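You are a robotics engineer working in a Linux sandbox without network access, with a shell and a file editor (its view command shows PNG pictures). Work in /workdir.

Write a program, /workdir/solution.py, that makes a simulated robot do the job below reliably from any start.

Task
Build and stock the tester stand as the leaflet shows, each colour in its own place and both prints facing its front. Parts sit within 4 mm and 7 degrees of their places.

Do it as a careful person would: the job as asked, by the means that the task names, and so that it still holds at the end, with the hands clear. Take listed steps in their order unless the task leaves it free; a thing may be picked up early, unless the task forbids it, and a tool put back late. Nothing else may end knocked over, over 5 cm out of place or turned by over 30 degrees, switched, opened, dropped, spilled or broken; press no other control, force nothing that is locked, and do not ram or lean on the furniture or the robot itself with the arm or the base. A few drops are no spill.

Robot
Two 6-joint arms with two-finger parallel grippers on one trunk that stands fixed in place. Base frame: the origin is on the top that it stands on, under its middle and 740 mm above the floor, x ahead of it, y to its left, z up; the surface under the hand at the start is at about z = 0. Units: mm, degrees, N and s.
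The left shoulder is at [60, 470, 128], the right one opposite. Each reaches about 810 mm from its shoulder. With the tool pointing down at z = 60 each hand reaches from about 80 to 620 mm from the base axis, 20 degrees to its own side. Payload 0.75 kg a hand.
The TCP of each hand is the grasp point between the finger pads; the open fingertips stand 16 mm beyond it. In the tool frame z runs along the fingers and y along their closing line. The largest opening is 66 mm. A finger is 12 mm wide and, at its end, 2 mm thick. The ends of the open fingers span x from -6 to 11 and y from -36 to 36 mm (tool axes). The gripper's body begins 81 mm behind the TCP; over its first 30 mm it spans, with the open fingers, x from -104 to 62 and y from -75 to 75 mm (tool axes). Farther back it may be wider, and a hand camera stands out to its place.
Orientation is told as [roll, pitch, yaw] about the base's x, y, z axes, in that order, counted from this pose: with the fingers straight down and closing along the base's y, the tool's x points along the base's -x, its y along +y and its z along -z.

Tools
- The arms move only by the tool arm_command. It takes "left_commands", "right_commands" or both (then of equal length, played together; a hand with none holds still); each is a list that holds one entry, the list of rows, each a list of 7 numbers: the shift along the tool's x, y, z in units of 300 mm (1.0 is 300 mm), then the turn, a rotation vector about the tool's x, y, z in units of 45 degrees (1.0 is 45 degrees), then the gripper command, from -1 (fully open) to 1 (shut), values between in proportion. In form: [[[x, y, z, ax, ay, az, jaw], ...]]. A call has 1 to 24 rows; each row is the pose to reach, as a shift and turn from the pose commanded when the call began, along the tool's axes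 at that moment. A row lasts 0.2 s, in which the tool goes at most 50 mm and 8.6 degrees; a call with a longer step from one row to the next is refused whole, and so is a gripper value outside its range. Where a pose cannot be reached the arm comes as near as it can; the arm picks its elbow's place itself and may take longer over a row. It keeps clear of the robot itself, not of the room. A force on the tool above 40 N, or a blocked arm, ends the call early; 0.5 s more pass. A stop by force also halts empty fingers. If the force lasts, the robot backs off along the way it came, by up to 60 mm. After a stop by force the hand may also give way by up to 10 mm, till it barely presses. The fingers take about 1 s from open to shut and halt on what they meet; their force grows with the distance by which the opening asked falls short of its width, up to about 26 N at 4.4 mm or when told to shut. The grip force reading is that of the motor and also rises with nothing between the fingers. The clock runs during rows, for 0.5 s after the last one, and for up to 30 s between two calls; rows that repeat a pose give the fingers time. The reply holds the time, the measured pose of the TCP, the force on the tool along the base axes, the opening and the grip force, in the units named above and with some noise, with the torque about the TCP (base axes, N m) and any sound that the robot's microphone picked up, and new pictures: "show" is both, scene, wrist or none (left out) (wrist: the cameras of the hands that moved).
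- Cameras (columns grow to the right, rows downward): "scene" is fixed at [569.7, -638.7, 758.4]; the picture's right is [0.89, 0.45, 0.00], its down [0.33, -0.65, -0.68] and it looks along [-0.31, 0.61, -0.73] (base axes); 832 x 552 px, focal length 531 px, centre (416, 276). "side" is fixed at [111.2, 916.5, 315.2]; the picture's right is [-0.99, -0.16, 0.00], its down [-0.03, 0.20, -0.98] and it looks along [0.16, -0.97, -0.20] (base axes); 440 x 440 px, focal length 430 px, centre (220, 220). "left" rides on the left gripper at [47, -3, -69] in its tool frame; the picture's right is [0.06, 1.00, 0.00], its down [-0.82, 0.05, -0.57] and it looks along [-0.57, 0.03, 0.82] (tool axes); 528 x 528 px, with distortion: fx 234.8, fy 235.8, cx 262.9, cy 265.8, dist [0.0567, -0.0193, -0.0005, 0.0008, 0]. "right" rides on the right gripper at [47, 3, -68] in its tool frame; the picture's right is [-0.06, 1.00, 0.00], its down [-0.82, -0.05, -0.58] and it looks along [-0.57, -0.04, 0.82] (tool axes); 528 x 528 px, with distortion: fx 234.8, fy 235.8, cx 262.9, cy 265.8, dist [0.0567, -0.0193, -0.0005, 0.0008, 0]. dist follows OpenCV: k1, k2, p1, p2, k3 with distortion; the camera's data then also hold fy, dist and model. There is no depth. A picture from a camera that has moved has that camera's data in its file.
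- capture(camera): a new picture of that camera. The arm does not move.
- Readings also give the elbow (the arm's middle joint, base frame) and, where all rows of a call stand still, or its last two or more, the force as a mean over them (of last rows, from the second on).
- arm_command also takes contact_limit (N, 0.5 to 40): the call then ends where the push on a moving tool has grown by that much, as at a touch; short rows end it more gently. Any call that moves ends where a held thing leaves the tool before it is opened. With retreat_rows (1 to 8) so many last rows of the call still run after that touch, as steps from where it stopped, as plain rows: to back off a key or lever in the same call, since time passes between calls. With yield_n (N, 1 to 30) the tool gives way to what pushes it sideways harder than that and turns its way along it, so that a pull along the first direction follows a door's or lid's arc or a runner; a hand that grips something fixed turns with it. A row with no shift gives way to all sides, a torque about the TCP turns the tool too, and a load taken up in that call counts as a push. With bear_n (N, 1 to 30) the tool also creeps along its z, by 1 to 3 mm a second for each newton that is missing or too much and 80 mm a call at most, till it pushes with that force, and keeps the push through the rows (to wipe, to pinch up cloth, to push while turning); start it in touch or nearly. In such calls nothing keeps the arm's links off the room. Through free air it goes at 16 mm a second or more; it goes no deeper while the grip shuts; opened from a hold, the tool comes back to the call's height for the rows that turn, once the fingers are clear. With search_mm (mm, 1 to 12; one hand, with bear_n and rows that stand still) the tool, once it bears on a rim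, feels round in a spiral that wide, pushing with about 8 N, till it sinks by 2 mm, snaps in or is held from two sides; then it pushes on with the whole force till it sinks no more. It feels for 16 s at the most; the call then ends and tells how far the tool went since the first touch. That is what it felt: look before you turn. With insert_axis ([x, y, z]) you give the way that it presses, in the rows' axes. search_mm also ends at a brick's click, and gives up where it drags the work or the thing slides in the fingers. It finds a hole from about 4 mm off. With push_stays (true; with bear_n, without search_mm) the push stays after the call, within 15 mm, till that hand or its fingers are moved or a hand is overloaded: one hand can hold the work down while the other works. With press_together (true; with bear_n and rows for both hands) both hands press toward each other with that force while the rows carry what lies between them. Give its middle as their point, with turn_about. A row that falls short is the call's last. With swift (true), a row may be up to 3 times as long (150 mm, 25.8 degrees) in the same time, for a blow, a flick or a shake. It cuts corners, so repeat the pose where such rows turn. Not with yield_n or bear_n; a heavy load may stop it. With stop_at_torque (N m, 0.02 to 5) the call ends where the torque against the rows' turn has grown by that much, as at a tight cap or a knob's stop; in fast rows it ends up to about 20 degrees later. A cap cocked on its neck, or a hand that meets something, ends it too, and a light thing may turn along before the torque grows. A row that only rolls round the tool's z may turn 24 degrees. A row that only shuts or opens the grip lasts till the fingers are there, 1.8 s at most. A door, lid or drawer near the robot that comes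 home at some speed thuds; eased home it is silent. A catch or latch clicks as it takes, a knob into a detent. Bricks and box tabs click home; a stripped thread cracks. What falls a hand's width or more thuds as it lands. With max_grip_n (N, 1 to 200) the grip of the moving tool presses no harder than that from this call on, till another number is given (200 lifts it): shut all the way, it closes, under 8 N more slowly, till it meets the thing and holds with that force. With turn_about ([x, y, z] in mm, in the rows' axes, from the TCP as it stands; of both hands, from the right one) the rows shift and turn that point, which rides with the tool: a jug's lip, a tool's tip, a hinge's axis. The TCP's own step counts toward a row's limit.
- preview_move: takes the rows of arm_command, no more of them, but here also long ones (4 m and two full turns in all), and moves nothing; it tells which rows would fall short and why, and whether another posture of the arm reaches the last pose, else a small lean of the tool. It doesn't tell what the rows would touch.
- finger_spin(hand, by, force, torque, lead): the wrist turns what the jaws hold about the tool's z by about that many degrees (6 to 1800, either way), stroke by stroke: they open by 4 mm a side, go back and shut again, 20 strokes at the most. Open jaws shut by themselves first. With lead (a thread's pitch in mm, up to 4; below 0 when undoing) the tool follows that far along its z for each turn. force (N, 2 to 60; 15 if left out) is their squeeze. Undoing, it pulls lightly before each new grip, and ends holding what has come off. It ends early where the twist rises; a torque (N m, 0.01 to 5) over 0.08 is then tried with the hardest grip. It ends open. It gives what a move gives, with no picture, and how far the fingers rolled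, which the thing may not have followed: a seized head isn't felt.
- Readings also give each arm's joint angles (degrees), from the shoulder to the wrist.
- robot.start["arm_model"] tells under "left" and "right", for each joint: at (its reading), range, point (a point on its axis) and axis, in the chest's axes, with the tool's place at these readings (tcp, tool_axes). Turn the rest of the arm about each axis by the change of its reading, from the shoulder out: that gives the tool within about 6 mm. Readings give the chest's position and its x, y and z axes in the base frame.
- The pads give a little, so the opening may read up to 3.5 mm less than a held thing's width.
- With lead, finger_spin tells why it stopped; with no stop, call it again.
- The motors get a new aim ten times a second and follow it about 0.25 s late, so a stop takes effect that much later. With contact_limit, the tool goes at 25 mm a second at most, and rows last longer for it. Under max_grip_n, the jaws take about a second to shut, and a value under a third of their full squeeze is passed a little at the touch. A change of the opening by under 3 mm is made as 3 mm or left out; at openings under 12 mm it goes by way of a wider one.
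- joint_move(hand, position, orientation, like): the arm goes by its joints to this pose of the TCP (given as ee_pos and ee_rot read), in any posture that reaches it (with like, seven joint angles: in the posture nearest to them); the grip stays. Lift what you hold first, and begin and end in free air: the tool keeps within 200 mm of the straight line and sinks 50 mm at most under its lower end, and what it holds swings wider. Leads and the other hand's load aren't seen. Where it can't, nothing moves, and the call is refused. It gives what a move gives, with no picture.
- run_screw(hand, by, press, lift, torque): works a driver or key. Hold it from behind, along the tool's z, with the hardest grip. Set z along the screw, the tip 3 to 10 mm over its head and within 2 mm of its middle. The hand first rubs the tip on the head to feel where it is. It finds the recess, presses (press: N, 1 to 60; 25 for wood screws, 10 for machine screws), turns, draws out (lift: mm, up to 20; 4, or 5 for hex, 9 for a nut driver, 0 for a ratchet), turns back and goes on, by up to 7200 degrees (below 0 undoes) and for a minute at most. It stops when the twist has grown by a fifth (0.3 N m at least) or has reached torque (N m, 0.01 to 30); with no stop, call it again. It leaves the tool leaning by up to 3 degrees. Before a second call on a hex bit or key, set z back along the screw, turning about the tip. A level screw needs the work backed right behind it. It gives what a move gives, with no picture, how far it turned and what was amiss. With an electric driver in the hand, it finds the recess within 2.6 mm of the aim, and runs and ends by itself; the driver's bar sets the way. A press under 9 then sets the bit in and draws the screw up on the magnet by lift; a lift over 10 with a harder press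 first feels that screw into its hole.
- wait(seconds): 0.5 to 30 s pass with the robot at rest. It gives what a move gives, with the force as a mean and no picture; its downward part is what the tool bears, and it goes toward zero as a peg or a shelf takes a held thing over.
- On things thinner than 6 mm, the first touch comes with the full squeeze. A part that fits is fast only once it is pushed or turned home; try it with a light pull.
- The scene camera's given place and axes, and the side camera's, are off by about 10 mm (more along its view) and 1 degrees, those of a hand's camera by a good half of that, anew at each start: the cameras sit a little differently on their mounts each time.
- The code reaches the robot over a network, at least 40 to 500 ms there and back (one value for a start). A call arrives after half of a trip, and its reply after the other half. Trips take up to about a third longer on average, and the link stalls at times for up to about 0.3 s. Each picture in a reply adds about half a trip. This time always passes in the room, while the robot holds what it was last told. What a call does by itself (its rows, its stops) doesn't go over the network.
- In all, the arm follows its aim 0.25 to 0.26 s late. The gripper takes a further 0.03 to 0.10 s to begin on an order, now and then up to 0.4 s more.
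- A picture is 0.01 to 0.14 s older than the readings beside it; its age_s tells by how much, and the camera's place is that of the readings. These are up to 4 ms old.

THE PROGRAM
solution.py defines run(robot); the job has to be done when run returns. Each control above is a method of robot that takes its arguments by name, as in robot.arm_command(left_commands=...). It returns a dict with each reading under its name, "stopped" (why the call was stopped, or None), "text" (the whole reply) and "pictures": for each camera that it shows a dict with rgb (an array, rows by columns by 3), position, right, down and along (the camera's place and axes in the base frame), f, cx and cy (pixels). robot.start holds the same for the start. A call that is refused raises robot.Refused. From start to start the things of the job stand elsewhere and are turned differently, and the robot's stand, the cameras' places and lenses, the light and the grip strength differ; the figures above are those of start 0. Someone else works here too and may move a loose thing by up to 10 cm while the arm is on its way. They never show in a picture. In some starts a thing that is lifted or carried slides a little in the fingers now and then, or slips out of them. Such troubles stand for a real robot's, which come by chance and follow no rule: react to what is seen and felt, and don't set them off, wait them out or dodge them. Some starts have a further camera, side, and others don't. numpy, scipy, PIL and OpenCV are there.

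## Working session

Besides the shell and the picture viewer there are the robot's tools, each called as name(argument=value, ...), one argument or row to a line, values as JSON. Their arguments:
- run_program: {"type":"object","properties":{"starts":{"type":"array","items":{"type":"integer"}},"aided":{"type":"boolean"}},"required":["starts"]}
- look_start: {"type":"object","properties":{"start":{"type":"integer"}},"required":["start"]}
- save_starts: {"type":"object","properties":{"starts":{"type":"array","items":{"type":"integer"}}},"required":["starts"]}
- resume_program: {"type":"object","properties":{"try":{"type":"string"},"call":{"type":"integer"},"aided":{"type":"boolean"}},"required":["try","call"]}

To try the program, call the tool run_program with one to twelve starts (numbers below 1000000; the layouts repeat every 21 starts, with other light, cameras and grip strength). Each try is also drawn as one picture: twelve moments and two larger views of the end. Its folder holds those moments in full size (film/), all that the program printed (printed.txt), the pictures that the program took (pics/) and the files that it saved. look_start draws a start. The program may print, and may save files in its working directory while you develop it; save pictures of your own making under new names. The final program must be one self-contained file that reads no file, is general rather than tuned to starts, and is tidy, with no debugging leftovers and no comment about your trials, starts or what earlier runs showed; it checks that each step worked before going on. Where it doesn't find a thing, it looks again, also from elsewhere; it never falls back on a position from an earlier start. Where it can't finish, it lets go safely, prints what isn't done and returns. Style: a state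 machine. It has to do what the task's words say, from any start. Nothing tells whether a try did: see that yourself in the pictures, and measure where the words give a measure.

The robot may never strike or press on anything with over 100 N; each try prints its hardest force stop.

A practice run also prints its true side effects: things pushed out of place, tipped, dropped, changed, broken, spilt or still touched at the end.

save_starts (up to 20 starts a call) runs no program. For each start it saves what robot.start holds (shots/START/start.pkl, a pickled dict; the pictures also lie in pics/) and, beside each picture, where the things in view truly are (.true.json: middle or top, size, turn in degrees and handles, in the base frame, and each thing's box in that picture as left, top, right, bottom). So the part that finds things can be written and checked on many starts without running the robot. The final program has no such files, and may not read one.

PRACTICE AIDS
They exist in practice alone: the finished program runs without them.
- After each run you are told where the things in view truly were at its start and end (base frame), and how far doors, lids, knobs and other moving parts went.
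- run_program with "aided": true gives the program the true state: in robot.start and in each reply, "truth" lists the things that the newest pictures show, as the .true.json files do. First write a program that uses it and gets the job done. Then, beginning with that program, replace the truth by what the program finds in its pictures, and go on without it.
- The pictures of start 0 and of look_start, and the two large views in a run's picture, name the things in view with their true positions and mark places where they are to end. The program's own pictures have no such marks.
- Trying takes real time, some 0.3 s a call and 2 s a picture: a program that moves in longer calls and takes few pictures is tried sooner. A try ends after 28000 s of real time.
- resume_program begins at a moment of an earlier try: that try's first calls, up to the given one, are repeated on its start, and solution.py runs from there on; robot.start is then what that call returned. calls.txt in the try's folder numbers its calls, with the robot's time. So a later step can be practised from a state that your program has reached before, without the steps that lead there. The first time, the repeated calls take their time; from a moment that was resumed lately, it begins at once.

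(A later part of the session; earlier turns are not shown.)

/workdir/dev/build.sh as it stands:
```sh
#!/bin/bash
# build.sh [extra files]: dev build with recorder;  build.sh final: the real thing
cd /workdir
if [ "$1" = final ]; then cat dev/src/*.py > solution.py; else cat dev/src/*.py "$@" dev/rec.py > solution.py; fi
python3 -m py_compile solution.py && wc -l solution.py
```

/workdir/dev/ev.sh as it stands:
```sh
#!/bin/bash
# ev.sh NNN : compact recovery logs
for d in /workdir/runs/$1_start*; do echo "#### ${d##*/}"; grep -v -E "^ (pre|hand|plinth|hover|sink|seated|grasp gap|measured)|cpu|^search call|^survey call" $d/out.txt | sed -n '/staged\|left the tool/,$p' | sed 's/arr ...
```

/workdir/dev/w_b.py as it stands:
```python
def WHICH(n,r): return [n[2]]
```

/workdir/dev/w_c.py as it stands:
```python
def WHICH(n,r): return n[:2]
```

run_program(
  starts=[119,101,102],
  aided=true,
)

```text
start 119: the program ran to its end; ended at 1864 s after 673 calls; force stops 0; side effects: none; picture: runs/029_start119/film.png
truly, at the start (base frame, mm): tester plinth middle [213.0, 106.0, 11.0], turned 179.0 degrees; side panel middle [166.0, 340.0, 38.0], turned -90.0 degrees; side panel middle [166.0, 260.0, 38.0], turned -90.0 degrees; header card middle [331.0, 300.0, 72.0], turned -90.0 degrees; front strip middle [256.0, 300.0, 22.0], turned -90.0 degrees; lipstick deck middle [339.0, -198.0, 17.0], turned -85.0 degrees; beige lipstick middle [237.0, -258.0, 37.0], turned 17.0 degrees; pink lipstick middle [230.0, -23.0, 37.0], turned 39.0 degrees; orange lipstick middle [189.0, -75.0, 37.0], turned -77.0 degrees; red lipstick middle [114.0, -70.0, 37.0], turned 47.0 degrees; purple lipstick middle [320.0, -8.0, 37.0], turned 21.0 degrees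; brown lipstick middle [438.0, -204.0, 37.0], turned 135.0 degrees; green balm pot middle [390.0, 60.0, 14.0], turned -162.0 degrees; yellow balm pot middle [303.0, -383.0, 14.0], turned 166.0 degrees; blue balm pot middle [198.0, -314.0, 14.0], turned 152.0 degrees; wooden rest middle [339.0, -198.0, 7.0], turned -85.0 degrees
truly, at the end (base frame, mm): tester plinth middle [214.0, 106.0, 11.0], turned 180.0 degrees; side panel middle [110.0, 89.0, 40.0], turned 0.0 degrees; side panel middle [318.0, 87.0, 40.0], turned 0.0 degrees; header card middle [331.0, 300.0, 72.0], turned -90.0 degrees; front strip middle [256.0, 300.0, 22.0], turned -90.0 degrees; lipstick deck middle [214.0, 88.0, 65.0], turned -1.0 degrees; beige lipstick middle [292.0, 88.0, 54.0], turned 89.0 degrees; pink lipstick middle [261.0, 87.0, 54.0], turned -1.0 degrees; orange lipstick middle [230.0, 87.0, 54.0], turned 89.0 degrees; red lipstick middle [199.0, 88.0, 54.0], turned -91.0 degrees; purple lipstick middle [168.0, 88.0, 54.0], turned -91.0 degrees; brown lipstick middle [137.0, 89.0, 54.0], turned -90.0 degrees; green balm pot middle [282.0, 143.0, 30.0], turned -17.0 degrees; yellow balm pot middle [214.0, 143.0, 30.0], turned 66.0 degrees; blue balm pot middle [146.0, 144.0, 30.0], turned 124.0 degrees; round overcap middle [268.0, 582.0, 15.0], turned -90.0 degrees
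calls 674 pictures 169 cpu 504 t 1863.6

start 101: the program ran to its end; ended at 1474 s after 608 calls; force stops 0; side effects: none; picture: runs/029_start101/film.png
truly, at the start (base frame, mm): tester plinth middle [292.0, 41.0, 11.0], turned -92.0 degrees; side panel middle [266.0, 340.0, 38.0], turned -90.0 degrees; side panel middle [266.0, 260.0, 38.0], turned -90.0 degrees; header card middle [431.0, 300.0, 72.0], turned -90.0 degrees; front strip middle [356.0, 300.0, 22.0], turned -90.0 degrees; lipstick deck middle [460.0, -141.0, 17.0], turned -95.0 degrees; beige lipstick middle [388.0, -257.0, 37.0], turned -119.0 degrees; pink lipstick middle [434.0, -316.0, 37.0], turned -148.0 degrees; orange lipstick middle [277.0, -286.0, 37.0], turned 58.0 degrees; red lipstick middle [362.0, -192.0, 37.0], turned -91.0 degrees; purple lipstick middle [108.0, -96.0, 37.0], turned 150.0 degrees; brown lipstick middle [106.0, -52.0, 37.0], turned 118.0 degrees; green balm pot middle [120.0, -288.0, 14.0], turned -41.0 degrees; yellow balm pot middle [291.0, -166.0, 14.0], turned 42.0 degrees; blue balm pot middle [259.0, -349.0, 14.0], turned 34.0 degrees; wooden rest middle [460.0, -141.0, 7.0], turned -95.0 degrees
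truly, at the end (base frame, mm): tester plinth middle [292.0, 42.0, 11.0], turned -92.0 degrees; side panel middle [315.0, 145.0, 40.0], turned -92.0 degrees; side panel middle [306.0, -62.0, 40.0], turned 88.0 degrees; header card middle [431.0, 300.0, 72.0], turned -90.0 degrees; front strip middle [356.0, 300.0, 22.0], turned -90.0 degrees; lipstick deck middle [310.0, 42.0, 65.0], turned 87.0 degrees; beige lipstick middle [313.0, 120.0, 54.0], turned 178.0 degrees; pink lipstick middle [313.0, 89.0, 54.0], turned -92.0 degrees; orange lipstick middle [311.0, 58.0, 54.0], turned -93.0 degrees; red lipstick middle [309.0, 27.0, 54.0], turned 87.0 degrees; purple lipstick middle [308.0, -4.0, 54.0], turned -93.0 degrees; brown lipstick middle [307.0, -35.0, 54.0], turned -2.0 degrees; green balm pot middle [257.0, 112.0, 30.0], turned 74.0 degrees; yellow balm pot middle [254.0, 44.0, 30.0], turned 101.0 degrees; blue balm pot middle [251.0, -24.0, 30.0], turned 101.0 degrees; round overcap middle [256.0, 577.0, 15.0], turned -90.0 degrees
calls 609 pictures 161 cpu 259 t 1474.3

start 102: the program ran to its end; ended at 1906 s after 760 calls; force stops 0; side effects: none; picture: runs/029_start102/film.png
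truly, at the start (base frame, mm): tester plinth middle [311.0, 40.0, 11.0], turned -90.0 degrees; side panel middle [266.0, 340.0, 38.0], turned -90.0 degrees; side panel middle [266.0, 260.0, 38.0], turned -90.0 degrees; header card middle [431.0, 300.0, 72.0], turned -90.0 degrees; front strip middle [356.0, 300.0, 22.0], turned -90.0 degrees; lipstick deck middle [443.0, -190.0, 17.0], turned -94.0 degrees; beige lipstick middle [202.0, -73.0, 37.0], turned 81.0 degrees; pink lipstick middle [244.0, -309.0, 37.0], turned -147.0 degrees; orange lipstick middle [199.0, 16.0, 37.0], turned -112.0 degrees; red lipstick middle [404.0, -369.0, 37.0], turned 66.0 degrees; purple lipstick middle [467.0, -13.0, 37.0], turned 46.0 degrees; brown lipstick middle [465.0, 146.0, 37.0], turned -47.0 degrees; green balm pot middle [537.0, -259.0, 14.0], turned 48.0 degrees; yellow balm pot middle [183.0, -302.0, 14.0], turned -16.0 degrees; blue balm pot middle [141.0, -103.0, 14.0], turned 44.0 degrees; wooden rest middle [443.0, -190.0, 7.0], turned -94.0 degrees
truly, at the end (base frame, mm): tester plinth middle [312.0, 43.0, 11.0], turned -89.0 degrees; side panel middle [328.0, 147.0, 40.0], turned -89.0 degrees; side panel middle [331.0, -61.0, 40.0], turned 91.0 degrees; header card middle [431.0, 300.0, 72.0], turned -90.0 degrees; front strip middle [356.0, 300.0, 22.0], turned -90.0 degrees; lipstick deck middle [330.0, 43.0, 65.0], turned 91.0 degrees; beige lipstick middle [329.0, 121.0, 54.0], turned 91.0 degrees; pink lipstick middle [329.0, 90.0, 54.0], turned -89.0 degrees; orange lipstick middle [330.0, 59.0, 54.0], turned 1.0 degrees; red lipstick middle [330.0, 28.0, 54.0], turned 91.0 degrees; purple lipstick middle [331.0, -3.0, 54.0], turned 91.0 degrees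; brown lipstick middle [331.0, -34.0, 54.0], turned -89.0 degrees; green balm pot middle [273.0, 111.0, 30.0], turned 43.0 degrees; yellow balm pot middle [274.0, 42.0, 30.0], turned 72.0 degrees; blue balm pot middle [274.0, -25.0, 30.0], turned 57.0 degrees; round overcap middle [256.0, 577.0, 15.0], turned -90.0 degrees
calls 761 pictures 182 cpu 422 t 1906.2
```

```bash
cd /workdir && dev/ev.sh 029 60
```

```text
#### 029_start101
DROP orange| lost 4  299.7, -229. , 37. , 0., 0., 1. 306.0, -225.0, 37.0, 0|== orange right 1.2 t 10  0. 0. 59. seat|== red right 0.6 t 0  0. 0. 59. seat|== purple right 0.2 t 0  0. 0. 59. seat|DROP purple| lost 4 175.1, -52.5, 19.7,  0. , -0.94, 0.35 181.0, -48.0, 21.0, 70| lost 4 175.3, -53. , 19.8, -0.94, 0.01, 0.35 181.0, -48.0, 21.0, 70|== purple right 6.2 t 50  0. 0. 59. RELAY|== purple right 0.2 t 0  0. 0. 59. seat|== brown right 0.2 t 0  0. 0. 59. seat|DROP brown| lost 4 141.2, -30.1, 9.5, 1., 0., 0. 147.0, -25.0, 10.0, 90|== brown right 15.5 t 80  0. 0. 59. RELAY|== brown right 0.2 t 0  0. 0. 59. seat|== green right 1.5 t 20  0. 0. 15. seat|DROP green| lost 4  100.3, -177.2, 14. , 0., 0., 1. 105.0, -173.0, 14.0, 0|== green right 1.5 t 20  0. 0. 15. seat|== yellow right 0.1 t 0  0. 0. 15. seat|DROP yellow| lost 4  298.6, -142.3, 14. , 0., 0., 1. 304.0, -138.0, 14.0, 0|== yellow right 0.1 t 0  0. 0. 15. seat|== blue right 0.1 t 0  0. 0. 15. seat|DROP blue| lost 4  263.8, -339.4, 14. , 0., 0., 1. 269.0, -335.0, 14.0, 0|== blue right 0.1 t 0  0. 0. 15. seat|Not done: header card, front strip.|
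#### 029_start102
DROP orange| lost 4 252.6, 70.3, 31.5, -0., -1., 0. 258.0, 74.0, 32.0, 90|== orange left 10.9 t 60  0. 0. 59. RELAY|== orange left 0.2 t 0  0. 0. 59. seat|== red right 0.8 t 10  0. 0. 59. seat|DROP red| lost 4  412.5, -216.6, 13.7,  0.01, -0.98, -0.18 416.0, -215.0, 18.0, 103| lost 4  411.5, -217.9, 16.9, -0. , -0.98, -0.18 416.0, -215.0, 18.0, 103|== red right 26.2 t 90  0. 1. 37. RELAY|== red right 6.8 t 50  0. 0. 59. RELAY|== red right 0.8 t 10  0. 0. 59. seat|== purple right 2.2 t 10  0. 0. 59. seat|== brown left 1.0 t 10  0. 0. 59. seat|DROP brown| lost 4 432.2, 116.4, 9.5, -1., -0., 0. 436.0, 121.0, 10.0, 90|== brown left 20.1 t 90  1. -0. 37. RELAY|== brown left 8.2 t 50  0. 0. 59. RELAY|== brown right 0.2 t 0  0. 0. 59. seat|== green right 1.4 t 20  0. 0. 15. seat|approach: the green is not where it was| lost 4  541.2, -324.5, 14. , 0., 0., 1. 546.0, -322.0, 14.0, 0|== green right 1.4 t 20  0. 0. 15. seat|DROP green| lost 4  502.5, -254. , 14. , 0., 0., 1. 507.0, -251.0, 14.0, 0|== green right 1.4 t 20  0. 0. 15. seat|== yellow right 0.1 t 0  0. 0. 15. seat|DROP yellow| lost 4  239.5, -166.3, 19. , 0.94, 0.35, 0.02 244.0, -163.0, 20.0, 90|== yellow right 10.7 t 50  0. 0. 15. RELAY|== yellow right 0.1 t 0  0. 0. 15. seat|== blue right 0.1 t 0  0. 0. 15. seat|DROP blue| lost 4 173.4, -89.7, 14. , 0., 0., 1. 179.0, -86.0, 14.0, 0|== blue right 0.1 t 0  0. 0. 15. seat|Not done: header card, front strip.|
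#### 029_start119
DROP beige| lost 4  221.4, -174. , 9.5, -1., 0., 0. 224.0, -174.0, 10.0, 90| lost 4  219. , -175.7, 8.2,  0.96, -0.27, 0.04 224.0, -174.0, 10.0, 90|== beige right 22.3 t 80  0. 0. 59. RELAY|== beige right 2.3 t 20  0. 0. 59. seat|== pink left 0.2 t 0  0. 0. 59. seat|DROP pink| lost 4 197.9, -21. , 9.5, -1., 0., 0. 203.0, -20.0, 10.0, 90|== pink right 20.6 t 90  1. -0. 37. RELAY|== pink right 6.9 t 50  0. 0. 59. RELAY|== pink left 2.2 t 20  0. 0. 59. seat|== orange left 0.5 t 0  0. 0. 59. seat|== red left 0.2 t 0  0. 0. 59. seat|DROP red| lost 4 137.9, -36.5, 37. , 0., 0., 1. 142.0, -36.0, 37.0, 0|== red left 0.2 t 0  0. 0. 59. seat|== purple left 0.2 t 0  0. 0. 59. seat|== brown right 7.6 t 10  0. 0. 63. seat|== green left 0.1 t 0  0. 0. 15. seat|DROP green| lost 4 370.2, 79. , 14. , 0., 0., 1. 374.0, 81.0, 14.0, 0|== green left 0.1 t 0  0. 0. 15. seat|== yellow right 0.1 t 10  0. 0. 15. RELAY|DROP yellow| lost 4  324.1, -265.7, 28. ,  0., -0., 1. 329.0, -265.0, 28.0, 0|== yellow right 0.1 t 10  0. 0. 15. RELAY|== yellow left 0.2 t 0  0. 0. 15. seat|== blue right 0.1 t 10  0. 0. 15. RELAY|DROP blue| lost 4  218.4, -236.8, 14. , 0., 0., 1. 223.0, -237.0, 14.0, 0|== blue left 8.7 t 40  0. 0. 15. seat|Not done: header card, front strip.|
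```

```bash
cd /workdir && dev/build.sh dev/spy.py dev/drop.py dev/w_b.py
```

```text
2693 solution.py
```

run_program(
  starts=[103,104,105,107,112,116],
  aided=true,
)

```text
start 103: the program ran to its end; ended at 433 s after 160 calls; force stops 0; side effects: none; picture: runs/030_start103/film.png
truly, at the start (base frame, mm): tester plinth middle [258.0, 54.0, 11.0], turned 93.0 degrees; side panel middle [216.0, 340.0, 38.0], turned -90.0 degrees; side panel middle [216.0, 260.0, 38.0], turned -90.0 degrees; header card middle [381.0, 300.0, 72.0], turned -90.0 degrees; front strip middle [306.0, 300.0, 22.0], turned -90.0 degrees; lipstick deck middle [409.0, -214.0, 17.0], turned -78.0 degrees; beige lipstick middle [324.0, -120.0, 37.0], turned 147.0 degrees; pink lipstick middle [410.0, 71.0, 37.0], turned -100.0 degrees; orange lipstick middle [116.0, 43.0, 37.0], turned -13.0 degrees; red lipstick middle [437.0, 11.0, 37.0], turned 56.0 degrees; purple lipstick middle [378.0, -31.0, 37.0], turned -38.0 degrees; brown lipstick middle [306.0, -261.0, 37.0], turned -13.0 degrees; green balm pot middle [117.0, -23.0, 14.0], turned -159.0 degrees; yellow balm pot middle [105.0, -308.0, 14.0], turned 45.0 degrees; blue balm pot middle [257.0, -345.0, 14.0], turned -134.0 degrees; wooden rest middle [409.0, -214.0, 7.0], turned -78.0 degrees
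truly, at the end (base frame, mm): tester plinth middle [258.0, 55.0, 11.0], turned 93.0 degrees; side panel middle [245.0, -50.0, 40.0], turned 93.0 degrees; side panel middle [235.0, 157.0, 40.0], turned -87.0 degrees; header card middle [381.0, 300.0, 72.0], turned -90.0 degrees; front strip middle [306.0, 300.0, 22.0], turned -90.0 degrees; lipstick deck middle [241.0, 54.0, 65.0], turned -87.0 degrees; beige lipstick middle [324.0, -120.0, 37.0], turned 147.0 degrees; pink lipstick middle [410.0, 71.0, 37.0], turned -100.0 degrees; orange lipstick middle [116.0, 43.0, 37.0], turned -13.0 degrees; red lipstick middle [437.0, 11.0, 37.0], turned 56.0 degrees; purple lipstick middle [356.0, 86.0, 10.0], turned -24.0 degrees; brown lipstick middle [306.0, -261.0, 37.0], turned -13.0 degrees; green balm pot middle [117.0, -23.0, 14.0], turned -159.0 degrees; yellow balm pot middle [105.0, -308.0, 14.0], turned 45.0 degrees; blue balm pot middle [257.0, -345.0, 14.0], turned -134.0 degrees; round overcap middle [374.0, 581.0, 15.0], turned -90.0 degrees
calls 161 pictures 60 cpu 83 t 432.5

start 104: the program ran to its end; ended at 575 s after 222 calls; force stops 0; side effects: none; picture: runs/030_start104/film.png
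truly, at the start (base frame, mm): tester plinth middle [363.0, 11.0, 11.0], turned -86.0 degrees; side panel middle [216.0, 290.0, 38.0], turned -90.0 degrees; side panel middle [216.0, 210.0, 38.0], turned -90.0 degrees; header card middle [381.0, 250.0, 72.0], turned -90.0 degrees; front strip middle [306.0, 250.0, 22.0], turned -90.0 degrees; lipstick deck middle [401.0, -245.0, 17.0], turned -90.0 degrees; beige lipstick middle [286.0, -282.0, 37.0], turned 87.0 degrees; pink lipstick middle [202.0, -17.0, 37.0], turned 46.0 degrees; orange lipstick middle [250.0, 22.0, 37.0], turned 37.0 degrees; red lipstick middle [7.0, -235.0, 37.0], turned 173.0 degrees; purple lipstick middle [240.0, -127.0, 37.0], turned -3.0 degrees; brown lipstick middle [193.0, -303.0, 37.0], turned 50.0 degrees; green balm pot middle [232.0, -379.0, 14.0], turned -53.0 degrees; yellow balm pot middle [195.0, -180.0, 14.0], turned 108.0 degrees; blue balm pot middle [326.0, -360.0, 14.0], turned 153.0 degrees; leaflet middle [569.0, -35.0, 133.0], turned -90.0 degrees
truly, at the end (base frame, mm): tester plinth middle [363.0, 11.0, 11.0], turned -86.0 degrees; side panel middle [372.0, 116.0, 40.0], turned 94.0 degrees; side panel middle [388.0, -92.0, 40.0], turned 94.0 degrees; header card middle [381.0, 250.0, 72.0], turned -90.0 degrees; front strip middle [306.0, 250.0, 22.0], turned -90.0 degrees; lipstick deck middle [381.0, 13.0, 65.0], turned 94.0 degrees; beige lipstick middle [286.0, -282.0, 37.0], turned 87.0 degrees; pink lipstick middle [202.0, -17.0, 37.0], turned 46.0 degrees; orange lipstick middle [250.0, 22.0, 37.0], turned 37.0 degrees; red lipstick middle [7.0, -235.0, 37.0], turned 173.0 degrees; purple lipstick middle [240.0, -127.0, 37.0], turned -3.0 degrees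; brown lipstick middle [193.0, -303.0, 37.0], turned 50.0 degrees; green balm pot middle [232.0, -379.0, 14.0], turned -53.0 degrees; yellow balm pot middle [195.0, -180.0, 14.0], turned 108.0 degrees; blue balm pot middle [323.0, -360.0, 14.0], turned 153.0 degrees; round overcap middle [262.0, 531.0, 15.0], turned -90.0 degrees
calls 223 pictures 66 cpu 85 t 574.4

start 105: the program ran to its end; ended at 452 s after 179 calls; force stops 0; side effects: none; picture: runs/030_start105/film.png
truly, at the start (base frame, mm): tester plinth middle [319.0, 80.0, 11.0], turned 166.0 degrees; side panel middle [266.0, 340.0, 38.0], turned -90.0 degrees; side panel middle [266.0, 260.0, 38.0], turned -90.0 degrees; header card middle [431.0, 300.0, 72.0], turned -90.0 degrees; front strip middle [356.0, 300.0, 22.0], turned -90.0 degrees; lipstick deck middle [430.0, -257.0, 17.0], turned -105.0 degrees; beige lipstick middle [410.0, -76.0, 37.0], turned 106.0 degrees; pink lipstick middle [154.0, -94.0, 37.0], turned -122.0 degrees; orange lipstick middle [129.0, -136.0, 37.0], turned -53.0 degrees; red lipstick middle [88.0, -274.0, 37.0], turned -135.0 degrees; purple lipstick middle [69.0, -180.0, 37.0], turned -110.0 degrees; brown lipstick middle [221.0, -180.0, 37.0], turned 126.0 degrees; green balm pot middle [584.0, -211.0, 14.0], turned -85.0 degrees; yellow balm pot middle [258.0, -325.0, 14.0], turned 178.0 degrees; blue balm pot middle [314.0, -121.0, 14.0], turned -85.0 degrees; leaflet middle [611.0, 113.0, 133.0], turned -93.0 degrees
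truly, at the end (base frame, mm): tester plinth middle [321.0, 84.0, 11.0], turned 166.0 degrees; side panel middle [215.0, 92.0, 40.0], turned -14.0 degrees; side panel middle [417.0, 42.0, 40.0], turned 166.0 degrees; header card middle [431.0, 300.0, 72.0], turned -90.0 degrees; front strip middle [356.0, 300.0, 22.0], turned -90.0 degrees; lipstick deck middle [317.0, 67.0, 65.0], turned -14.0 degrees; beige lipstick middle [410.0, -76.0, 37.0], turned 106.0 degrees; pink lipstick middle [154.0, -94.0, 37.0], turned -122.0 degrees; orange lipstick middle [129.0, -136.0, 37.0], turned -53.0 degrees; red lipstick middle [88.0, -274.0, 37.0], turned -135.0 degrees; purple lipstick middle [69.0, -180.0, 37.0], turned -110.0 degrees; brown lipstick middle [221.0, -180.0, 37.0], turned 126.0 degrees; green balm pot middle [584.0, -211.0, 14.0], turned -85.0 degrees; yellow balm pot middle [258.0, -325.0, 14.0], turned 178.0 degrees; blue balm pot middle [314.0, -121.0, 14.0], turned -85.0 degrees; round overcap middle [256.0, 577.0, 15.0], turned -90.0 degrees
calls 180 pictures 60 cpu 70 t 451.9

start 107: the program ran to its end; ended at 466 s after 175 calls; force stops 0; side effects: none; picture: runs/030_start107/film.png
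truly, at the start (base frame, mm): tester plinth middle [329.0, 58.0, 11.0], turned -94.0 degrees; side panel middle [266.0, 340.0, 38.0], turned -90.0 degrees; side panel middle [266.0, 260.0, 38.0], turned -90.0 degrees; header card middle [431.0, 300.0, 72.0], turned -90.0 degrees; front strip middle [356.0, 300.0, 22.0], turned -90.0 degrees; lipstick deck middle [438.0, -210.0, 17.0], turned -91.0 degrees; beige lipstick middle [442.0, 26.0, 37.0], turned -160.0 degrees; pink lipstick middle [143.0, 142.0, 37.0], turned 25.0 degrees; orange lipstick middle [215.0, 165.0, 37.0], turned 22.0 degrees; red lipstick middle [477.0, 148.0, 37.0], turned 103.0 degrees; purple lipstick middle [286.0, -135.0, 37.0], turned 88.0 degrees; brown lipstick middle [159.0, 40.0, 37.0], turned -118.0 degrees; green balm pot middle [304.0, -327.0, 14.0], turned -167.0 degrees; yellow balm pot middle [515.0, -366.0, 14.0], turned 15.0 degrees; blue balm pot middle [292.0, -396.0, 14.0], turned -65.0 degrees; wooden rest middle [438.0, -210.0, 7.0], turned -91.0 degrees
truly, at the end (base frame, mm): tester plinth middle [328.0, 58.0, 11.0], turned -94.0 degrees; side panel middle [354.0, 160.0, 40.0], turned -94.0 degrees; side panel middle [338.0, -47.0, 40.0], turned 86.0 degrees; header card middle [431.0, 300.0, 72.0], turned -90.0 degrees; front strip middle [356.0, 300.0, 22.0], turned -90.0 degrees; lipstick deck middle [346.0, 57.0, 65.0], turned -95.0 degrees; beige lipstick middle [442.0, 26.0, 37.0], turned -160.0 degrees; pink lipstick middle [143.0, 142.0, 37.0], turned 25.0 degrees; orange lipstick middle [215.0, 165.0, 37.0], turned 22.0 degrees; red lipstick middle [477.0, 148.0, 37.0], turned 103.0 degrees; purple lipstick middle [286.0, -135.0, 37.0], turned 88.0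 degrees; brown lipstick middle [159.0, 40.0, 37.0], turned -118.0 degrees; green balm pot middle [304.0, -327.0, 14.0], turned -167.0 degrees; yellow balm pot middle [515.0, -366.0, 14.0], turned 15.0 degrees; blue balm pot middle [292.0, -396.0, 14.0], turned -65.0 degrees; round overcap middle [256.0, 577.0, 15.0], turned -90.0 degrees
calls 176 pictures 60 cpu 74 t 465.9

start 112: the program ran to its end; ended at 470 s after 170 calls; force stops 0; side effects: none; picture: runs/030_start112/film.png
truly, at the start (base frame, mm): tester plinth middle [237.0, 27.0, 11.0], turned 119.0 degrees; side panel middle [266.0, 340.0, 38.0], turned -90.0 degrees; side panel middle [266.0, 260.0, 38.0], turned -90.0 degrees; header card middle [431.0, 300.0, 72.0], turned -90.0 degrees; front strip middle [356.0, 300.0, 22.0], turned -90.0 degrees; lipstick deck middle [451.0, -195.0, 17.0], turned -90.0 degrees; beige lipstick middle [317.0, -391.0, 37.0], turned 50.0 degrees; pink lipstick middle [198.0, -280.0, 37.0], turned -10.0 degrees; orange lipstick middle [222.0, -170.0, 37.0], turned 59.0 degrees; red lipstick middle [395.0, -78.0, 37.0], turned 105.0 degrees; purple lipstick middle [194.0, -228.0, 37.0], turned 94.0 degrees; brown lipstick middle [281.0, -282.0, 37.0], turned 97.0 degrees; green balm pot middle [295.0, -225.0, 14.0], turned -38.0 degrees; yellow balm pot middle [109.0, -246.0, 14.0], turned -104.0 degrees; blue balm pot middle [525.0, -304.0, 14.0], turned 12.0 degrees; wooden rest middle [451.0, -195.0, 7.0], turned -90.0 degrees
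truly, at the end (base frame, mm): tester plinth middle [237.0, 27.0, 11.0], turned 119.0 degrees; side panel middle [171.0, 109.0, 40.0], turned 119.0 degrees; side panel middle [272.0, -73.0, 40.0], turned -61.0 degrees; header card middle [431.0, 300.0, 72.0], turned -90.0 degrees; front strip middle [356.0, 300.0, 22.0], turned -90.0 degrees; lipstick deck middle [222.0, 19.0, 65.0], turned 119.0 degrees; beige lipstick middle [317.0, -391.0, 37.0], turned 50.0 degrees; pink lipstick middle [198.0, -280.0, 37.0], turned -10.0 degrees; orange lipstick middle [222.0, -170.0, 37.0], turned 59.0 degrees; red lipstick middle [395.0, -78.0, 37.0], turned 105.0 degrees; purple lipstick middle [194.0, -228.0, 37.0], turned 94.0 degrees; brown lipstick middle [281.0, -282.0, 37.0], turned 97.0 degrees; green balm pot middle [295.0, -225.0, 14.0], turned -38.0 degrees; yellow balm pot middle [109.0, -246.0, 14.0], turned -104.0 degrees; blue balm pot middle [536.0, -318.0, 14.0], turned 28.0 degrees; round overcap middle [256.0, 577.0, 15.0], turned -90.0 degrees
calls 171 pictures 60 cpu 79 t 469.4

start 116: the program ran to its end; ended at 462 s after 176 calls; force stops 0; side effects: none; picture: runs/030_start116/film.png
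truly, at the start (base frame, mm): tester plinth middle [271.0, 98.0, 11.0], turned -4.0 degrees; side panel middle [166.0, 340.0, 38.0], turned -90.0 degrees; side panel middle [166.0, 260.0, 38.0], turned -90.0 degrees; header card middle [331.0, 300.0, 72.0], turned -90.0 degrees; front strip middle [256.0, 300.0, 22.0], turned -90.0 degrees; lipstick deck middle [357.0, -201.0, 17.0], turned -88.0 degrees; beige lipstick middle [63.0, -103.0, 37.0], turned 139.0 degrees; pink lipstick middle [201.0, -348.0, 37.0], turned 129.0 degrees; orange lipstick middle [309.0, -42.0, 37.0], turned 156.0 degrees; red lipstick middle [224.0, -15.0, 37.0], turned 20.0 degrees; purple lipstick middle [251.0, -344.0, 37.0], turned -175.0 degrees; brown lipstick middle [163.0, -236.0, 37.0], turned -75.0 degrees; green balm pot middle [176.0, -182.0, 14.0], turned -96.0 degrees; yellow balm pot middle [-21.0, -240.0, 14.0], turned 53.0 degrees; blue balm pot middle [148.0, -301.0, 14.0], turned -80.0 degrees; wooden rest middle [357.0, -201.0, 7.0], turned -88.0 degrees
truly, at the end (base frame, mm): tester plinth middle [271.0, 98.0, 11.0], turned -4.0 degrees; side panel middle [169.0, 123.0, 40.0], turned -4.0 degrees; side panel middle [376.0, 109.0, 40.0], turned -4.0 degrees; header card middle [331.0, 300.0, 72.0], turned -90.0 degrees; front strip middle [256.0, 300.0, 22.0], turned -90.0 degrees; lipstick deck middle [273.0, 117.0, 65.0], turned 176.0 degrees; beige lipstick middle [63.0, -103.0, 37.0], turned 139.0 degrees; pink lipstick middle [201.0, -348.0, 37.0], turned 129.0 degrees; orange lipstick middle [273.0, -28.0, 10.0], turned 137.0 degrees; red lipstick middle [222.0, -16.0, 37.0], turned 18.0 degrees; purple lipstick middle [251.0, -344.0, 37.0], turned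 -175.0 degrees; brown lipstick middle [163.0, -236.0, 37.0], turned -75.0 degrees; green balm pot middle [176.0, -182.0, 14.0], turned -96.0 degrees; yellow balm pot middle [-21.0, -240.0, 14.0], turned 53.0 degrees; blue balm pot middle [148.0, -301.0, 14.0], turned -80.0 degrees; round overcap middle [268.0, 582.0, 15.0], turned -90.0 degrees
calls 177 pictures 60 cpu 74 t 461.9
```

```bash
cd /workdir && dev/ev.sh 030 16
```

```text
#### 030_start103
DROP deck| lost 4  386.5, -162.1, 17. , 0., 0., 1. 390.0, -164.0, 17.0, 0|== deck right 2.3 t 0 -18. 0. -5. seat|Not done: beige, pink lipstick, orange lipstick, red lipstick, purple lipstick, brown lipstick, green, yellow |
#### 030_start104
DROP deck| lost 4  369. , -259.5, 13.4, 0. , 0.35, 0.94 368.0, -260.0, 13.0, 21|== deck right 23.6 t 10 0. 0. 5. seat|Not done: beige, pink lipstick, orange lipstick, red lipstick, purple lipstick, brown lipstick, green, yellow |
#### 030_start105
DROP deck| lost 4  433.8, -243.3, 17. , -0., -0., 1. 432.0, -248.0, 17.0, 0|== deck right 4.8 t 30  0. 0. -5. seat|Not done: beige, pink lipstick, orange lipstick, red lipstick, purple lipstick, brown lipstick, green, yellow |
#### 030_start107
DROP deck| lost 4  432.2, -189.3, 17. , -0., -0., 1. 442.0, -191.0, 17.0, 0|== deck right 0.5 t 10  0. 0. -5. seat|Not done: beige, pink lipstick, orange lipstick, red lipstick, purple lipstick, brown lipstick, green, yellow |
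#### 030_start112
DROP deck| lost 4  447. , -200.7, 17. , 0., 0., 1. 449.0, -202.0, 17.0, 0|== deck right 0.1 t 0  0. 0. -5. seat|Not done: beige, pink lipstick, orange lipstick, red lipstick, purple lipstick, brown lipstick, green, yellow |
#### 030_start116
DROP deck| lost 4  333.1, -166.1, 17. ,  0., -0., 1. 334.0, -164.0, 17.0, 0|== deck right 26.8 t 20 0. 0. 6. seat|Not done: beige, pink lipstick, orange lipstick, red lipstick, purple lipstick, brown lipstick, green, yellow |
```

```bash
cd /workdir && dev/build.sh dev/spy.py dev/drop.py dev/w_c.py
```

```text
2693 solution.py
```

run_program(
  starts=[103,104,107,112,116],
  aided=true,
)

```text
start 103: the program ran to its end; ended at 679 s after 238 calls; force stops 0; side effects: none; picture: runs/031_start103/film.png
truly, at the start (base frame, mm): tester plinth middle [258.0, 54.0, 11.0], turned 93.0 degrees; side panel middle [216.0, 340.0, 38.0], turned -90.0 degrees; side panel middle [216.0, 260.0, 38.0], turned -90.0 degrees; header card middle [381.0, 300.0, 72.0], turned -90.0 degrees; front strip middle [306.0, 300.0, 22.0], turned -90.0 degrees; lipstick deck middle [409.0, -214.0, 17.0], turned -78.0 degrees; beige lipstick middle [324.0, -120.0, 37.0], turned 147.0 degrees; pink lipstick middle [410.0, 71.0, 37.0], turned -100.0 degrees; orange lipstick middle [116.0, 43.0, 37.0], turned -13.0 degrees; red lipstick middle [437.0, 11.0, 37.0], turned 56.0 degrees; purple lipstick middle [378.0, -31.0, 37.0], turned -38.0 degrees; brown lipstick middle [306.0, -261.0, 37.0], turned -13.0 degrees; green balm pot middle [117.0, -23.0, 14.0], turned -159.0 degrees; yellow balm pot middle [105.0, -308.0, 14.0], turned 45.0 degrees; blue balm pot middle [257.0, -345.0, 14.0], turned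 -134.0 degrees; wooden rest middle [409.0, -214.0, 7.0], turned -78.0 degrees
truly, at the end (base frame, mm): tester plinth middle [258.0, 54.0, 11.0], turned 93.0 degrees; side panel middle [245.0, -51.0, 40.0], turned -87.0 degrees; side panel middle [229.0, 157.0, 48.0], turned -87.0 degrees; header card middle [381.0, 300.0, 72.0], turned -90.0 degrees; front strip middle [306.0, 300.0, 22.0], turned -90.0 degrees; lipstick deck middle [409.0, -214.0, 17.0], turned -78.0 degrees; beige lipstick middle [324.0, -120.0, 37.0], turned 147.0 degrees; pink lipstick middle [410.0, 71.0, 37.0], turned -100.0 degrees; orange lipstick middle [116.0, 43.0, 37.0], turned -13.0 degrees; red lipstick middle [437.0, 11.0, 37.0], turned 56.0 degrees; purple lipstick middle [378.0, -31.0, 37.0], turned -38.0 degrees; brown lipstick middle [306.0, -261.0, 37.0], turned -13.0 degrees; green balm pot middle [117.0, -23.0, 14.0], turned -159.0 degrees; yellow balm pot middle [105.0, -308.0, 14.0], turned 45.0 degrees; blue balm pot middle [257.0, -345.0, 14.0], turned -134.0 degrees; round overcap middle [374.0, 581.0, 15.0], turned -90.0 degrees
calls 239 pictures 95 cpu 118 t 678.8

start 104: the program ran to its end; ended at 844 s after 298 calls; force stops 0; side effects: none; picture: runs/031_start104/film.png
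truly, at the start (base frame, mm): tester plinth middle [363.0, 11.0, 11.0], turned -86.0 degrees; side panel middle [216.0, 290.0, 38.0], turned -90.0 degrees; side panel middle [216.0, 210.0, 38.0], turned -90.0 degrees; header card middle [381.0, 250.0, 72.0], turned -90.0 degrees; front strip middle [306.0, 250.0, 22.0], turned -90.0 degrees; lipstick deck middle [401.0, -245.0, 17.0], turned -90.0 degrees; beige lipstick middle [286.0, -282.0, 37.0], turned 87.0 degrees; pink lipstick middle [202.0, -17.0, 37.0], turned 46.0 degrees; orange lipstick middle [250.0, 22.0, 37.0], turned 37.0 degrees; red lipstick middle [7.0, -235.0, 37.0], turned 173.0 degrees; purple lipstick middle [240.0, -127.0, 37.0], turned -3.0 degrees; brown lipstick middle [193.0, -303.0, 37.0], turned 50.0 degrees; green balm pot middle [232.0, -379.0, 14.0], turned -53.0 degrees; yellow balm pot middle [195.0, -180.0, 14.0], turned 108.0 degrees; blue balm pot middle [326.0, -360.0, 14.0], turned 153.0 degrees; leaflet middle [569.0, -35.0, 133.0], turned -90.0 degrees
truly, at the end (base frame, mm): tester plinth middle [365.0, 10.0, 11.0], turned -86.0 degrees; side panel middle [376.0, 115.0, 40.0], turned 95.0 degrees; side panel middle [391.0, -92.0, 40.0], turned -86.0 degrees; header card middle [381.0, 250.0, 72.0], turned -90.0 degrees; front strip middle [306.0, 250.0, 22.0], turned -90.0 degrees; lipstick deck middle [401.0, -245.0, 17.0], turned -90.0 degrees; beige lipstick middle [286.0, -282.0, 37.0], turned 87.0 degrees; pink lipstick middle [202.0, -17.0, 37.0], turned 46.0 degrees; orange lipstick middle [250.0, 22.0, 37.0], turned 37.0 degrees; red lipstick middle [7.0, -235.0, 37.0], turned 173.0 degrees; purple lipstick middle [240.0, -127.0, 37.0], turned -3.0 degrees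; brown lipstick middle [193.0, -303.0, 37.0], turned 50.0 degrees; green balm pot middle [232.0, -379.0, 14.0], turned -53.0 degrees; yellow balm pot middle [195.0, -180.0, 14.0], turned 108.0 degrees; blue balm pot middle [326.0, -360.0, 14.0], turned 153.0 degrees; round overcap middle [262.0, 531.0, 15.0], turned -90.0 degrees
calls 299 pictures 78 cpu 321 t 843.7

start 107: the program ran to its end; ended at 1380 s after 442 calls; force stops 0; side effects: none; picture: runs/031_start107/film.png
truly, at the start (base frame, mm): tester plinth middle [329.0, 58.0, 11.0], turned -94.0 degrees; side panel middle [266.0, 340.0, 38.0], turned -90.0 degrees; side panel middle [266.0, 260.0, 38.0], turned -90.0 degrees; header card middle [431.0, 300.0, 72.0], turned -90.0 degrees; front strip middle [356.0, 300.0, 22.0], turned -90.0 degrees; lipstick deck middle [438.0, -210.0, 17.0], turned -91.0 degrees; beige lipstick middle [442.0, 26.0, 37.0], turned -160.0 degrees; pink lipstick middle [143.0, 142.0, 37.0], turned 25.0 degrees; orange lipstick middle [215.0, 165.0, 37.0], turned 22.0 degrees; red lipstick middle [477.0, 148.0, 37.0], turned 103.0 degrees; purple lipstick middle [286.0, -135.0, 37.0], turned 88.0 degrees; brown lipstick middle [159.0, 40.0, 37.0], turned -118.0 degrees; green balm pot middle [304.0, -327.0, 14.0], turned -167.0 degrees; yellow balm pot middle [515.0, -366.0, 14.0], turned 15.0 degrees; blue balm pot middle [292.0, -396.0, 14.0], turned -65.0 degrees; wooden rest middle [438.0, -210.0, 7.0], turned -91.0 degrees
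truly, at the end (base frame, mm): tester plinth middle [330.0, 55.0, 11.0], turned -94.0 degrees; side panel middle [355.0, 157.0, 40.0], turned 86.0 degrees; side panel middle [341.0, -50.0, 40.0], turned -94.0 degrees; header card middle [431.0, 300.0, 72.0], turned -90.0 degrees; front strip middle [356.0, 300.0, 22.0], turned -90.0 degrees; lipstick deck middle [438.0, -210.0, 17.0], turned -91.0 degrees; beige lipstick middle [442.0, 26.0, 37.0], turned -160.0 degrees; pink lipstick middle [143.0, 142.0, 37.0], turned 25.0 degrees; orange lipstick middle [215.0, 165.0, 37.0], turned 22.0 degrees; red lipstick middle [477.0, 148.0, 37.0], turned 103.0 degrees; purple lipstick middle [286.0, -135.0, 37.0], turned 88.0 degrees; brown lipstick middle [159.0, 40.0, 37.0], turned -118.0 degrees; green balm pot middle [304.0, -327.0, 14.0], turned -167.0 degrees; yellow balm pot middle [515.0, -366.0, 14.0], turned 15.0 degrees; blue balm pot middle [292.0, -396.0, 14.0], turned -65.0 degrees; round overcap middle [256.0, 577.0, 15.0], turned -90.0 degrees
calls 443 pictures 149 cpu 778 t 1380.3

start 112: the program ran to its end; ended at 767 s after 266 calls; force stops 0; side effects: none; picture: runs/031_start112/film.png
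truly, at the start (base frame, mm): tester plinth middle [237.0, 27.0, 11.0], turned 119.0 degrees; side panel middle [266.0, 340.0, 38.0], turned -90.0 degrees; side panel middle [266.0, 260.0, 38.0], turned -90.0 degrees; header card middle [431.0, 300.0, 72.0], turned -90.0 degrees; front strip middle [356.0, 300.0, 22.0], turned -90.0 degrees; lipstick deck middle [451.0, -195.0, 17.0], turned -90.0 degrees; beige lipstick middle [317.0, -391.0, 37.0], turned 50.0 degrees; pink lipstick middle [198.0, -280.0, 37.0], turned -10.0 degrees; orange lipstick middle [222.0, -170.0, 37.0], turned 59.0 degrees; red lipstick middle [395.0, -78.0, 37.0], turned 105.0 degrees; purple lipstick middle [194.0, -228.0, 37.0], turned 94.0 degrees; brown lipstick middle [281.0, -282.0, 37.0], turned 97.0 degrees; green balm pot middle [295.0, -225.0, 14.0], turned -38.0 degrees; yellow balm pot middle [109.0, -246.0, 14.0], turned -104.0 degrees; blue balm pot middle [525.0, -304.0, 14.0], turned 12.0 degrees; wooden rest middle [451.0, -195.0, 7.0], turned -90.0 degrees
truly, at the end (base frame, mm): tester plinth middle [237.0, 27.0, 11.0], turned 119.0 degrees; side panel middle [171.0, 110.0, 40.0], turned 118.0 degrees; side panel middle [272.0, -73.0, 40.0], turned 119.0 degrees; header card middle [431.0, 300.0, 72.0], turned -90.0 degrees; front strip middle [356.0, 300.0, 22.0], turned -90.0 degrees; lipstick deck middle [451.0, -195.0, 17.0], turned -90.0 degrees; beige lipstick middle [317.0, -391.0, 37.0], turned 50.0 degrees; pink lipstick middle [198.0, -280.0, 37.0], turned -10.0 degrees; orange lipstick middle [222.0, -170.0, 37.0], turned 59.0 degrees; red lipstick middle [395.0, -78.0, 37.0], turned 105.0 degrees; purple lipstick middle [194.0, -228.0, 37.0],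 turned 94.0 degrees; brown lipstick middle [281.0, -282.0, 37.0], turned 97.0 degrees; green balm pot middle [295.0, -225.0, 14.0], turned -38.0 degrees; yellow balm pot middle [109.0, -246.0, 14.0], turned -104.0 degrees; blue balm pot middle [525.0, -304.0, 14.0], turned 12.0 degrees; round overcap middle [256.0, 577.0, 15.0], turned -90.0 degrees
calls 267 pictures 69 cpu 386 t 766.4

start 116: the program ran to its end; ended at 605 s after 213 calls; force stops 0; side effects: none; picture: runs/031_start116/film.png
truly, at the start (base frame, mm): tester plinth middle [271.0, 98.0, 11.0], turned -4.0 degrees; side panel middle [166.0, 340.0, 38.0], turned -90.0 degrees; side panel middle [166.0, 260.0, 38.0], turned -90.0 degrees; header card middle [331.0, 300.0, 72.0], turned -90.0 degrees; front strip middle [256.0, 300.0, 22.0], turned -90.0 degrees; lipstick deck middle [357.0, -201.0, 17.0], turned -88.0 degrees; beige lipstick middle [63.0, -103.0, 37.0], turned 139.0 degrees; pink lipstick middle [201.0, -348.0, 37.0], turned 129.0 degrees; orange lipstick middle [309.0, -42.0, 37.0], turned 156.0 degrees; red lipstick middle [224.0, -15.0, 37.0], turned 20.0 degrees; purple lipstick middle [251.0, -344.0, 37.0], turned -175.0 degrees; brown lipstick middle [163.0, -236.0, 37.0], turned -75.0 degrees; green balm pot middle [176.0, -182.0, 14.0], turned -96.0 degrees; yellow balm pot middle [-21.0, -240.0, 14.0], turned 53.0 degrees; blue balm pot middle [148.0, -301.0, 14.0], turned -80.0 degrees; wooden rest middle [357.0, -201.0, 7.0], turned -88.0 degrees
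truly, at the end (base frame, mm): tester plinth middle [272.0, 97.0, 11.0], turned -4.0 degrees; side panel middle [169.0, 122.0, 40.0], turned -4.0 degrees; side panel middle [377.0, 108.0, 40.0], turned -4.0 degrees; header card middle [331.0, 300.0, 72.0], turned -90.0 degrees; front strip middle [256.0, 300.0, 22.0], turned -90.0 degrees; lipstick deck middle [357.0, -201.0, 17.0], turned -88.0 degrees; beige lipstick middle [63.0, -103.0, 37.0], turned 139.0 degrees; pink lipstick middle [201.0, -348.0, 37.0], turned 129.0 degrees; orange lipstick middle [309.0, -42.0, 37.0], turned 156.0 degrees; red lipstick middle [224.0, -15.0, 37.0], turned 20.0 degrees; purple lipstick middle [251.0, -344.0, 37.0], turned -175.0 degrees; brown lipstick middle [163.0, -236.0, 37.0], turned -75.0 degrees; green balm pot middle [176.0, -182.0, 14.0], turned -96.0 degrees; yellow balm pot middle [-21.0, -240.0, 14.0], turned 53.0 degrees; blue balm pot middle [148.0, -301.0, 14.0], turned -80.0 degrees; round overcap middle [268.0, 582.0, 15.0], turned -90.0 degrees
calls 214 pictures 65 cpu 189 t 604.7
```

```bash
cd /workdir && dev/ev.sh 031 26
```

```text
#### 031_start103
DROP firstP| lost 4 355.9, 248.2, 50.7,  0.55, -0.12, -0.82 216.0, 340.0, 38.0, 0, 229.0, 157.0, 48.0, 25| lost 4 221., 334., 44.,  0., -0., 1. 216.0, 340.0, 38.0, 0, 229.0, 157.0, 48.0, 25|== firstP left 36.2 t 50 -4. 0. 28. seat|approach: the firstP is not where it was| lost 4 214.8, 339.8, 44. , -0., -0., 1. 216.0, 340.0, 38.0, 0, 229.0, 157.0, 48.0, 25|== firstP left 2.8 t 0  0. 0. 40. seat|approach: the firstP is not where it was|4x lost 4 None 216.0, 340.0, 38.0, 0, 229.0, 157.0, 48.0, 25| lost 4 311.4, 312.8, 16.4,  0.1 , -0.99, 0.09 216.0, 340.0, 38.0, 0, 229.0, 157.0, 48.0, 25| lost 4 223.9, 157.2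, 41.8, -0.01, 0.91, -0.42 216.0, 340.0, 38.0, 0, 229.0, 157.0, 48.0, 25|choose: no grip takes the firstP to its seat|== secondP left 0.1 t 0  0. 0. 40. seat|DROP secondP| lost 4 246. , 289.3, 44. , 0., 0., 1. 248.0, 287.0, 50.0, 0, 229.0, 157.0, 48.0, 25|== secondP left 0.1 t 10  0. 0. 40. seat|Not done: deck, beige lipstick, pink lipstick, orange lipstick, red lipstick, purple lipstick, brown lipstick,|
#### 031_start104
DROP firstP| lost 4 232.1, 183.1, 19. , -1., -0., -0. 216.0, 290.0, 38.0, 0, 232.0, 177.0, 19.0, 90|== firstP left 41.6 t 100 -2. 0. 28. RELAY|approach: the firstP is not where it was| lost 4 232.6, 184.9, 19. ,  1., -0., -0. 216.0, 290.0, 38.0, 0, 232.0, 179.0, 19.0, 90|== firstP left 41.6 t 100  2. 0. 28. RELAY|== firstP left 40.1 t 50  4. 0. 28. seat|insert: the firstP has stopped 16 mm above its seat|== secondP left 0.9 t 20  0. 0. 40. seat|DROP secondP| lost 4 219.5, 263.6, 19. , -1., -0., 0. 217.0, 257.0, 19.0, 90, 390.0, -93.0, 40.0, 0|== secondP left 41.6 t -80 -2. 0. 28. RELAY|== secondP right 40.5 t 50 -4. 0. 28. seat|Not done: deck, beige lipstick, pink lipstick, orange lipstick, red lipstick, purple lipstick, brown lipstick,|
#### 031_start107
DROP firstP|3x lost 4 None 266.0, 340.0, 38.0, 0, 296.0, 208.0, 22.0, 85| lost 4 349.3, 287.9, 44. , 0., 1., 0. 266.0, 340.0, 38.0, 0, 296.0, 208.0, 22.0, 85|2x lost 4 None 266.0, 340.0, 38.0, 0, 296.0, 208.0, 22.0, 85|search: the firstP is not to be found|4x lost 4 None 266.0, 340.0, 38.0, 0, 296.0, 208.0, 22.0, 85| lost 4 349.9, 288. , 40. ,  0., -0., -1. 266.0, 340.0, 38.0, 0, 296.0, 208.0, 22.0, 85|1x lost 4 None 266.0, 340.0, 38.0, 0, 296.0, 208.0, 22.0, 85|search: the firstP is not to be found| lost 4 282.5, 214.7, 19. ,  1., 0., -0. 266.0, 340.0, 38.0, 0, 296.0, 208.0, 22.0, 85|== firstP left 41.7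 t -80  2. 0. 28. RELAY|approach: the firstP is not where it was|3x lost 4 None 266.0, 340.0, 38.0, 0, 300.0, 211.0, 19.0, 90| lost 4 350.1, 344.3, 16.4, -0.05, 1. , -0.04 266.0, 340.0, 38.0, 0, 300.0, 211.0, 19.0, 90| lost 4 287. , 217.4, 19. , -1., -0., 0. 266.0, 340.0, 38.0, 0, 300.0, 211.0, 19.0, 90|== firstP left 41.7 t -80 -2. 0. 28. RELAY|grasp: the fingers have not closed on the firstP| lost 4 282.1, 210.6, 25.2, -0.93, 0.16, -0.33 266.0, 340.0, 38.0, 0, 295.0, 206.0, 22.0, 121|== firstP left 38.8 t 115 -3. 0. 28. RELAY|approach: the firstP is not where it was| lost 4 281.9, 210.9, 25.9,  0.87, -0.13, -0.47 266.0, 340.0, 38.0, 0, 295.0, 206.0, 22.0, 121|== firstP left 37.3 t 123  3. -0. 28. RELAY|== firstP left 44.2 t 50  4. 0. 28. seat|== secondP left 0.1 t 0  0. 0. 40. seat|DROP secondP| lost 4 312.1, 201.3, 25. ,  1., -0., -0. 323.0, 204.0, 22.0, 85, 341.0, -50.0, 40.0, 0|
#### 031_start112
DROP firstP| lost 4 339.4, 81.7, 3. , -1., 0., 0. 266.0, 340.0, 38.0, 0, 343.0, 75.0, 3.0, 90|== firstP left 44.2 t -115 -3. 0. 28. RELAY|== firstP right 41.5 t 65 -3. 0. 28. seat|== secondP left 0.1 t 0  0. 0. 40. seat|DROP secondP| lost 4 277.9, 295.7, 19. , -1., 0., 0. 284.0, 290.0, 19.0, 90, 272.0, -73.0, 40.0, 0|== secondP left 43.9 t 115 -3. 0. 28. RELAY|== secondP right 42.3 t 50 -4. 0. 28. seat|Not done: deck, beige lipstick, pink lipstick, orange lipstick, red lipstick, purple lipstick, brown lipstick,|
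#### 031_start116
DROP firstP| lost 4 208.5, 176.9, 25. , -1., 0., -0. 166.0, 340.0, 38.0, 0, 211.0, 174.0, 25.0, 90|== firstP left 41.1 t 50 -4. 0. 28. seat|== secondP left 0.1 t 10  0. 0. 40. seat|DROP secondP| lost 4 214. , 242.5, 19. , -1., -0., -0. 218.0, 241.0, 19.0, 90, 377.0, 108.0, 40.0, 0|== secondP left 41.6 t 100 -2. 0. 28. RELAY|== secondP left 41.2 t -50 -4. 0. 28. seat|Not done: deck, beige lipstick, pink lipstick, orange lipstick, red lipstick, purple lipstick, brown lipstick,|
```

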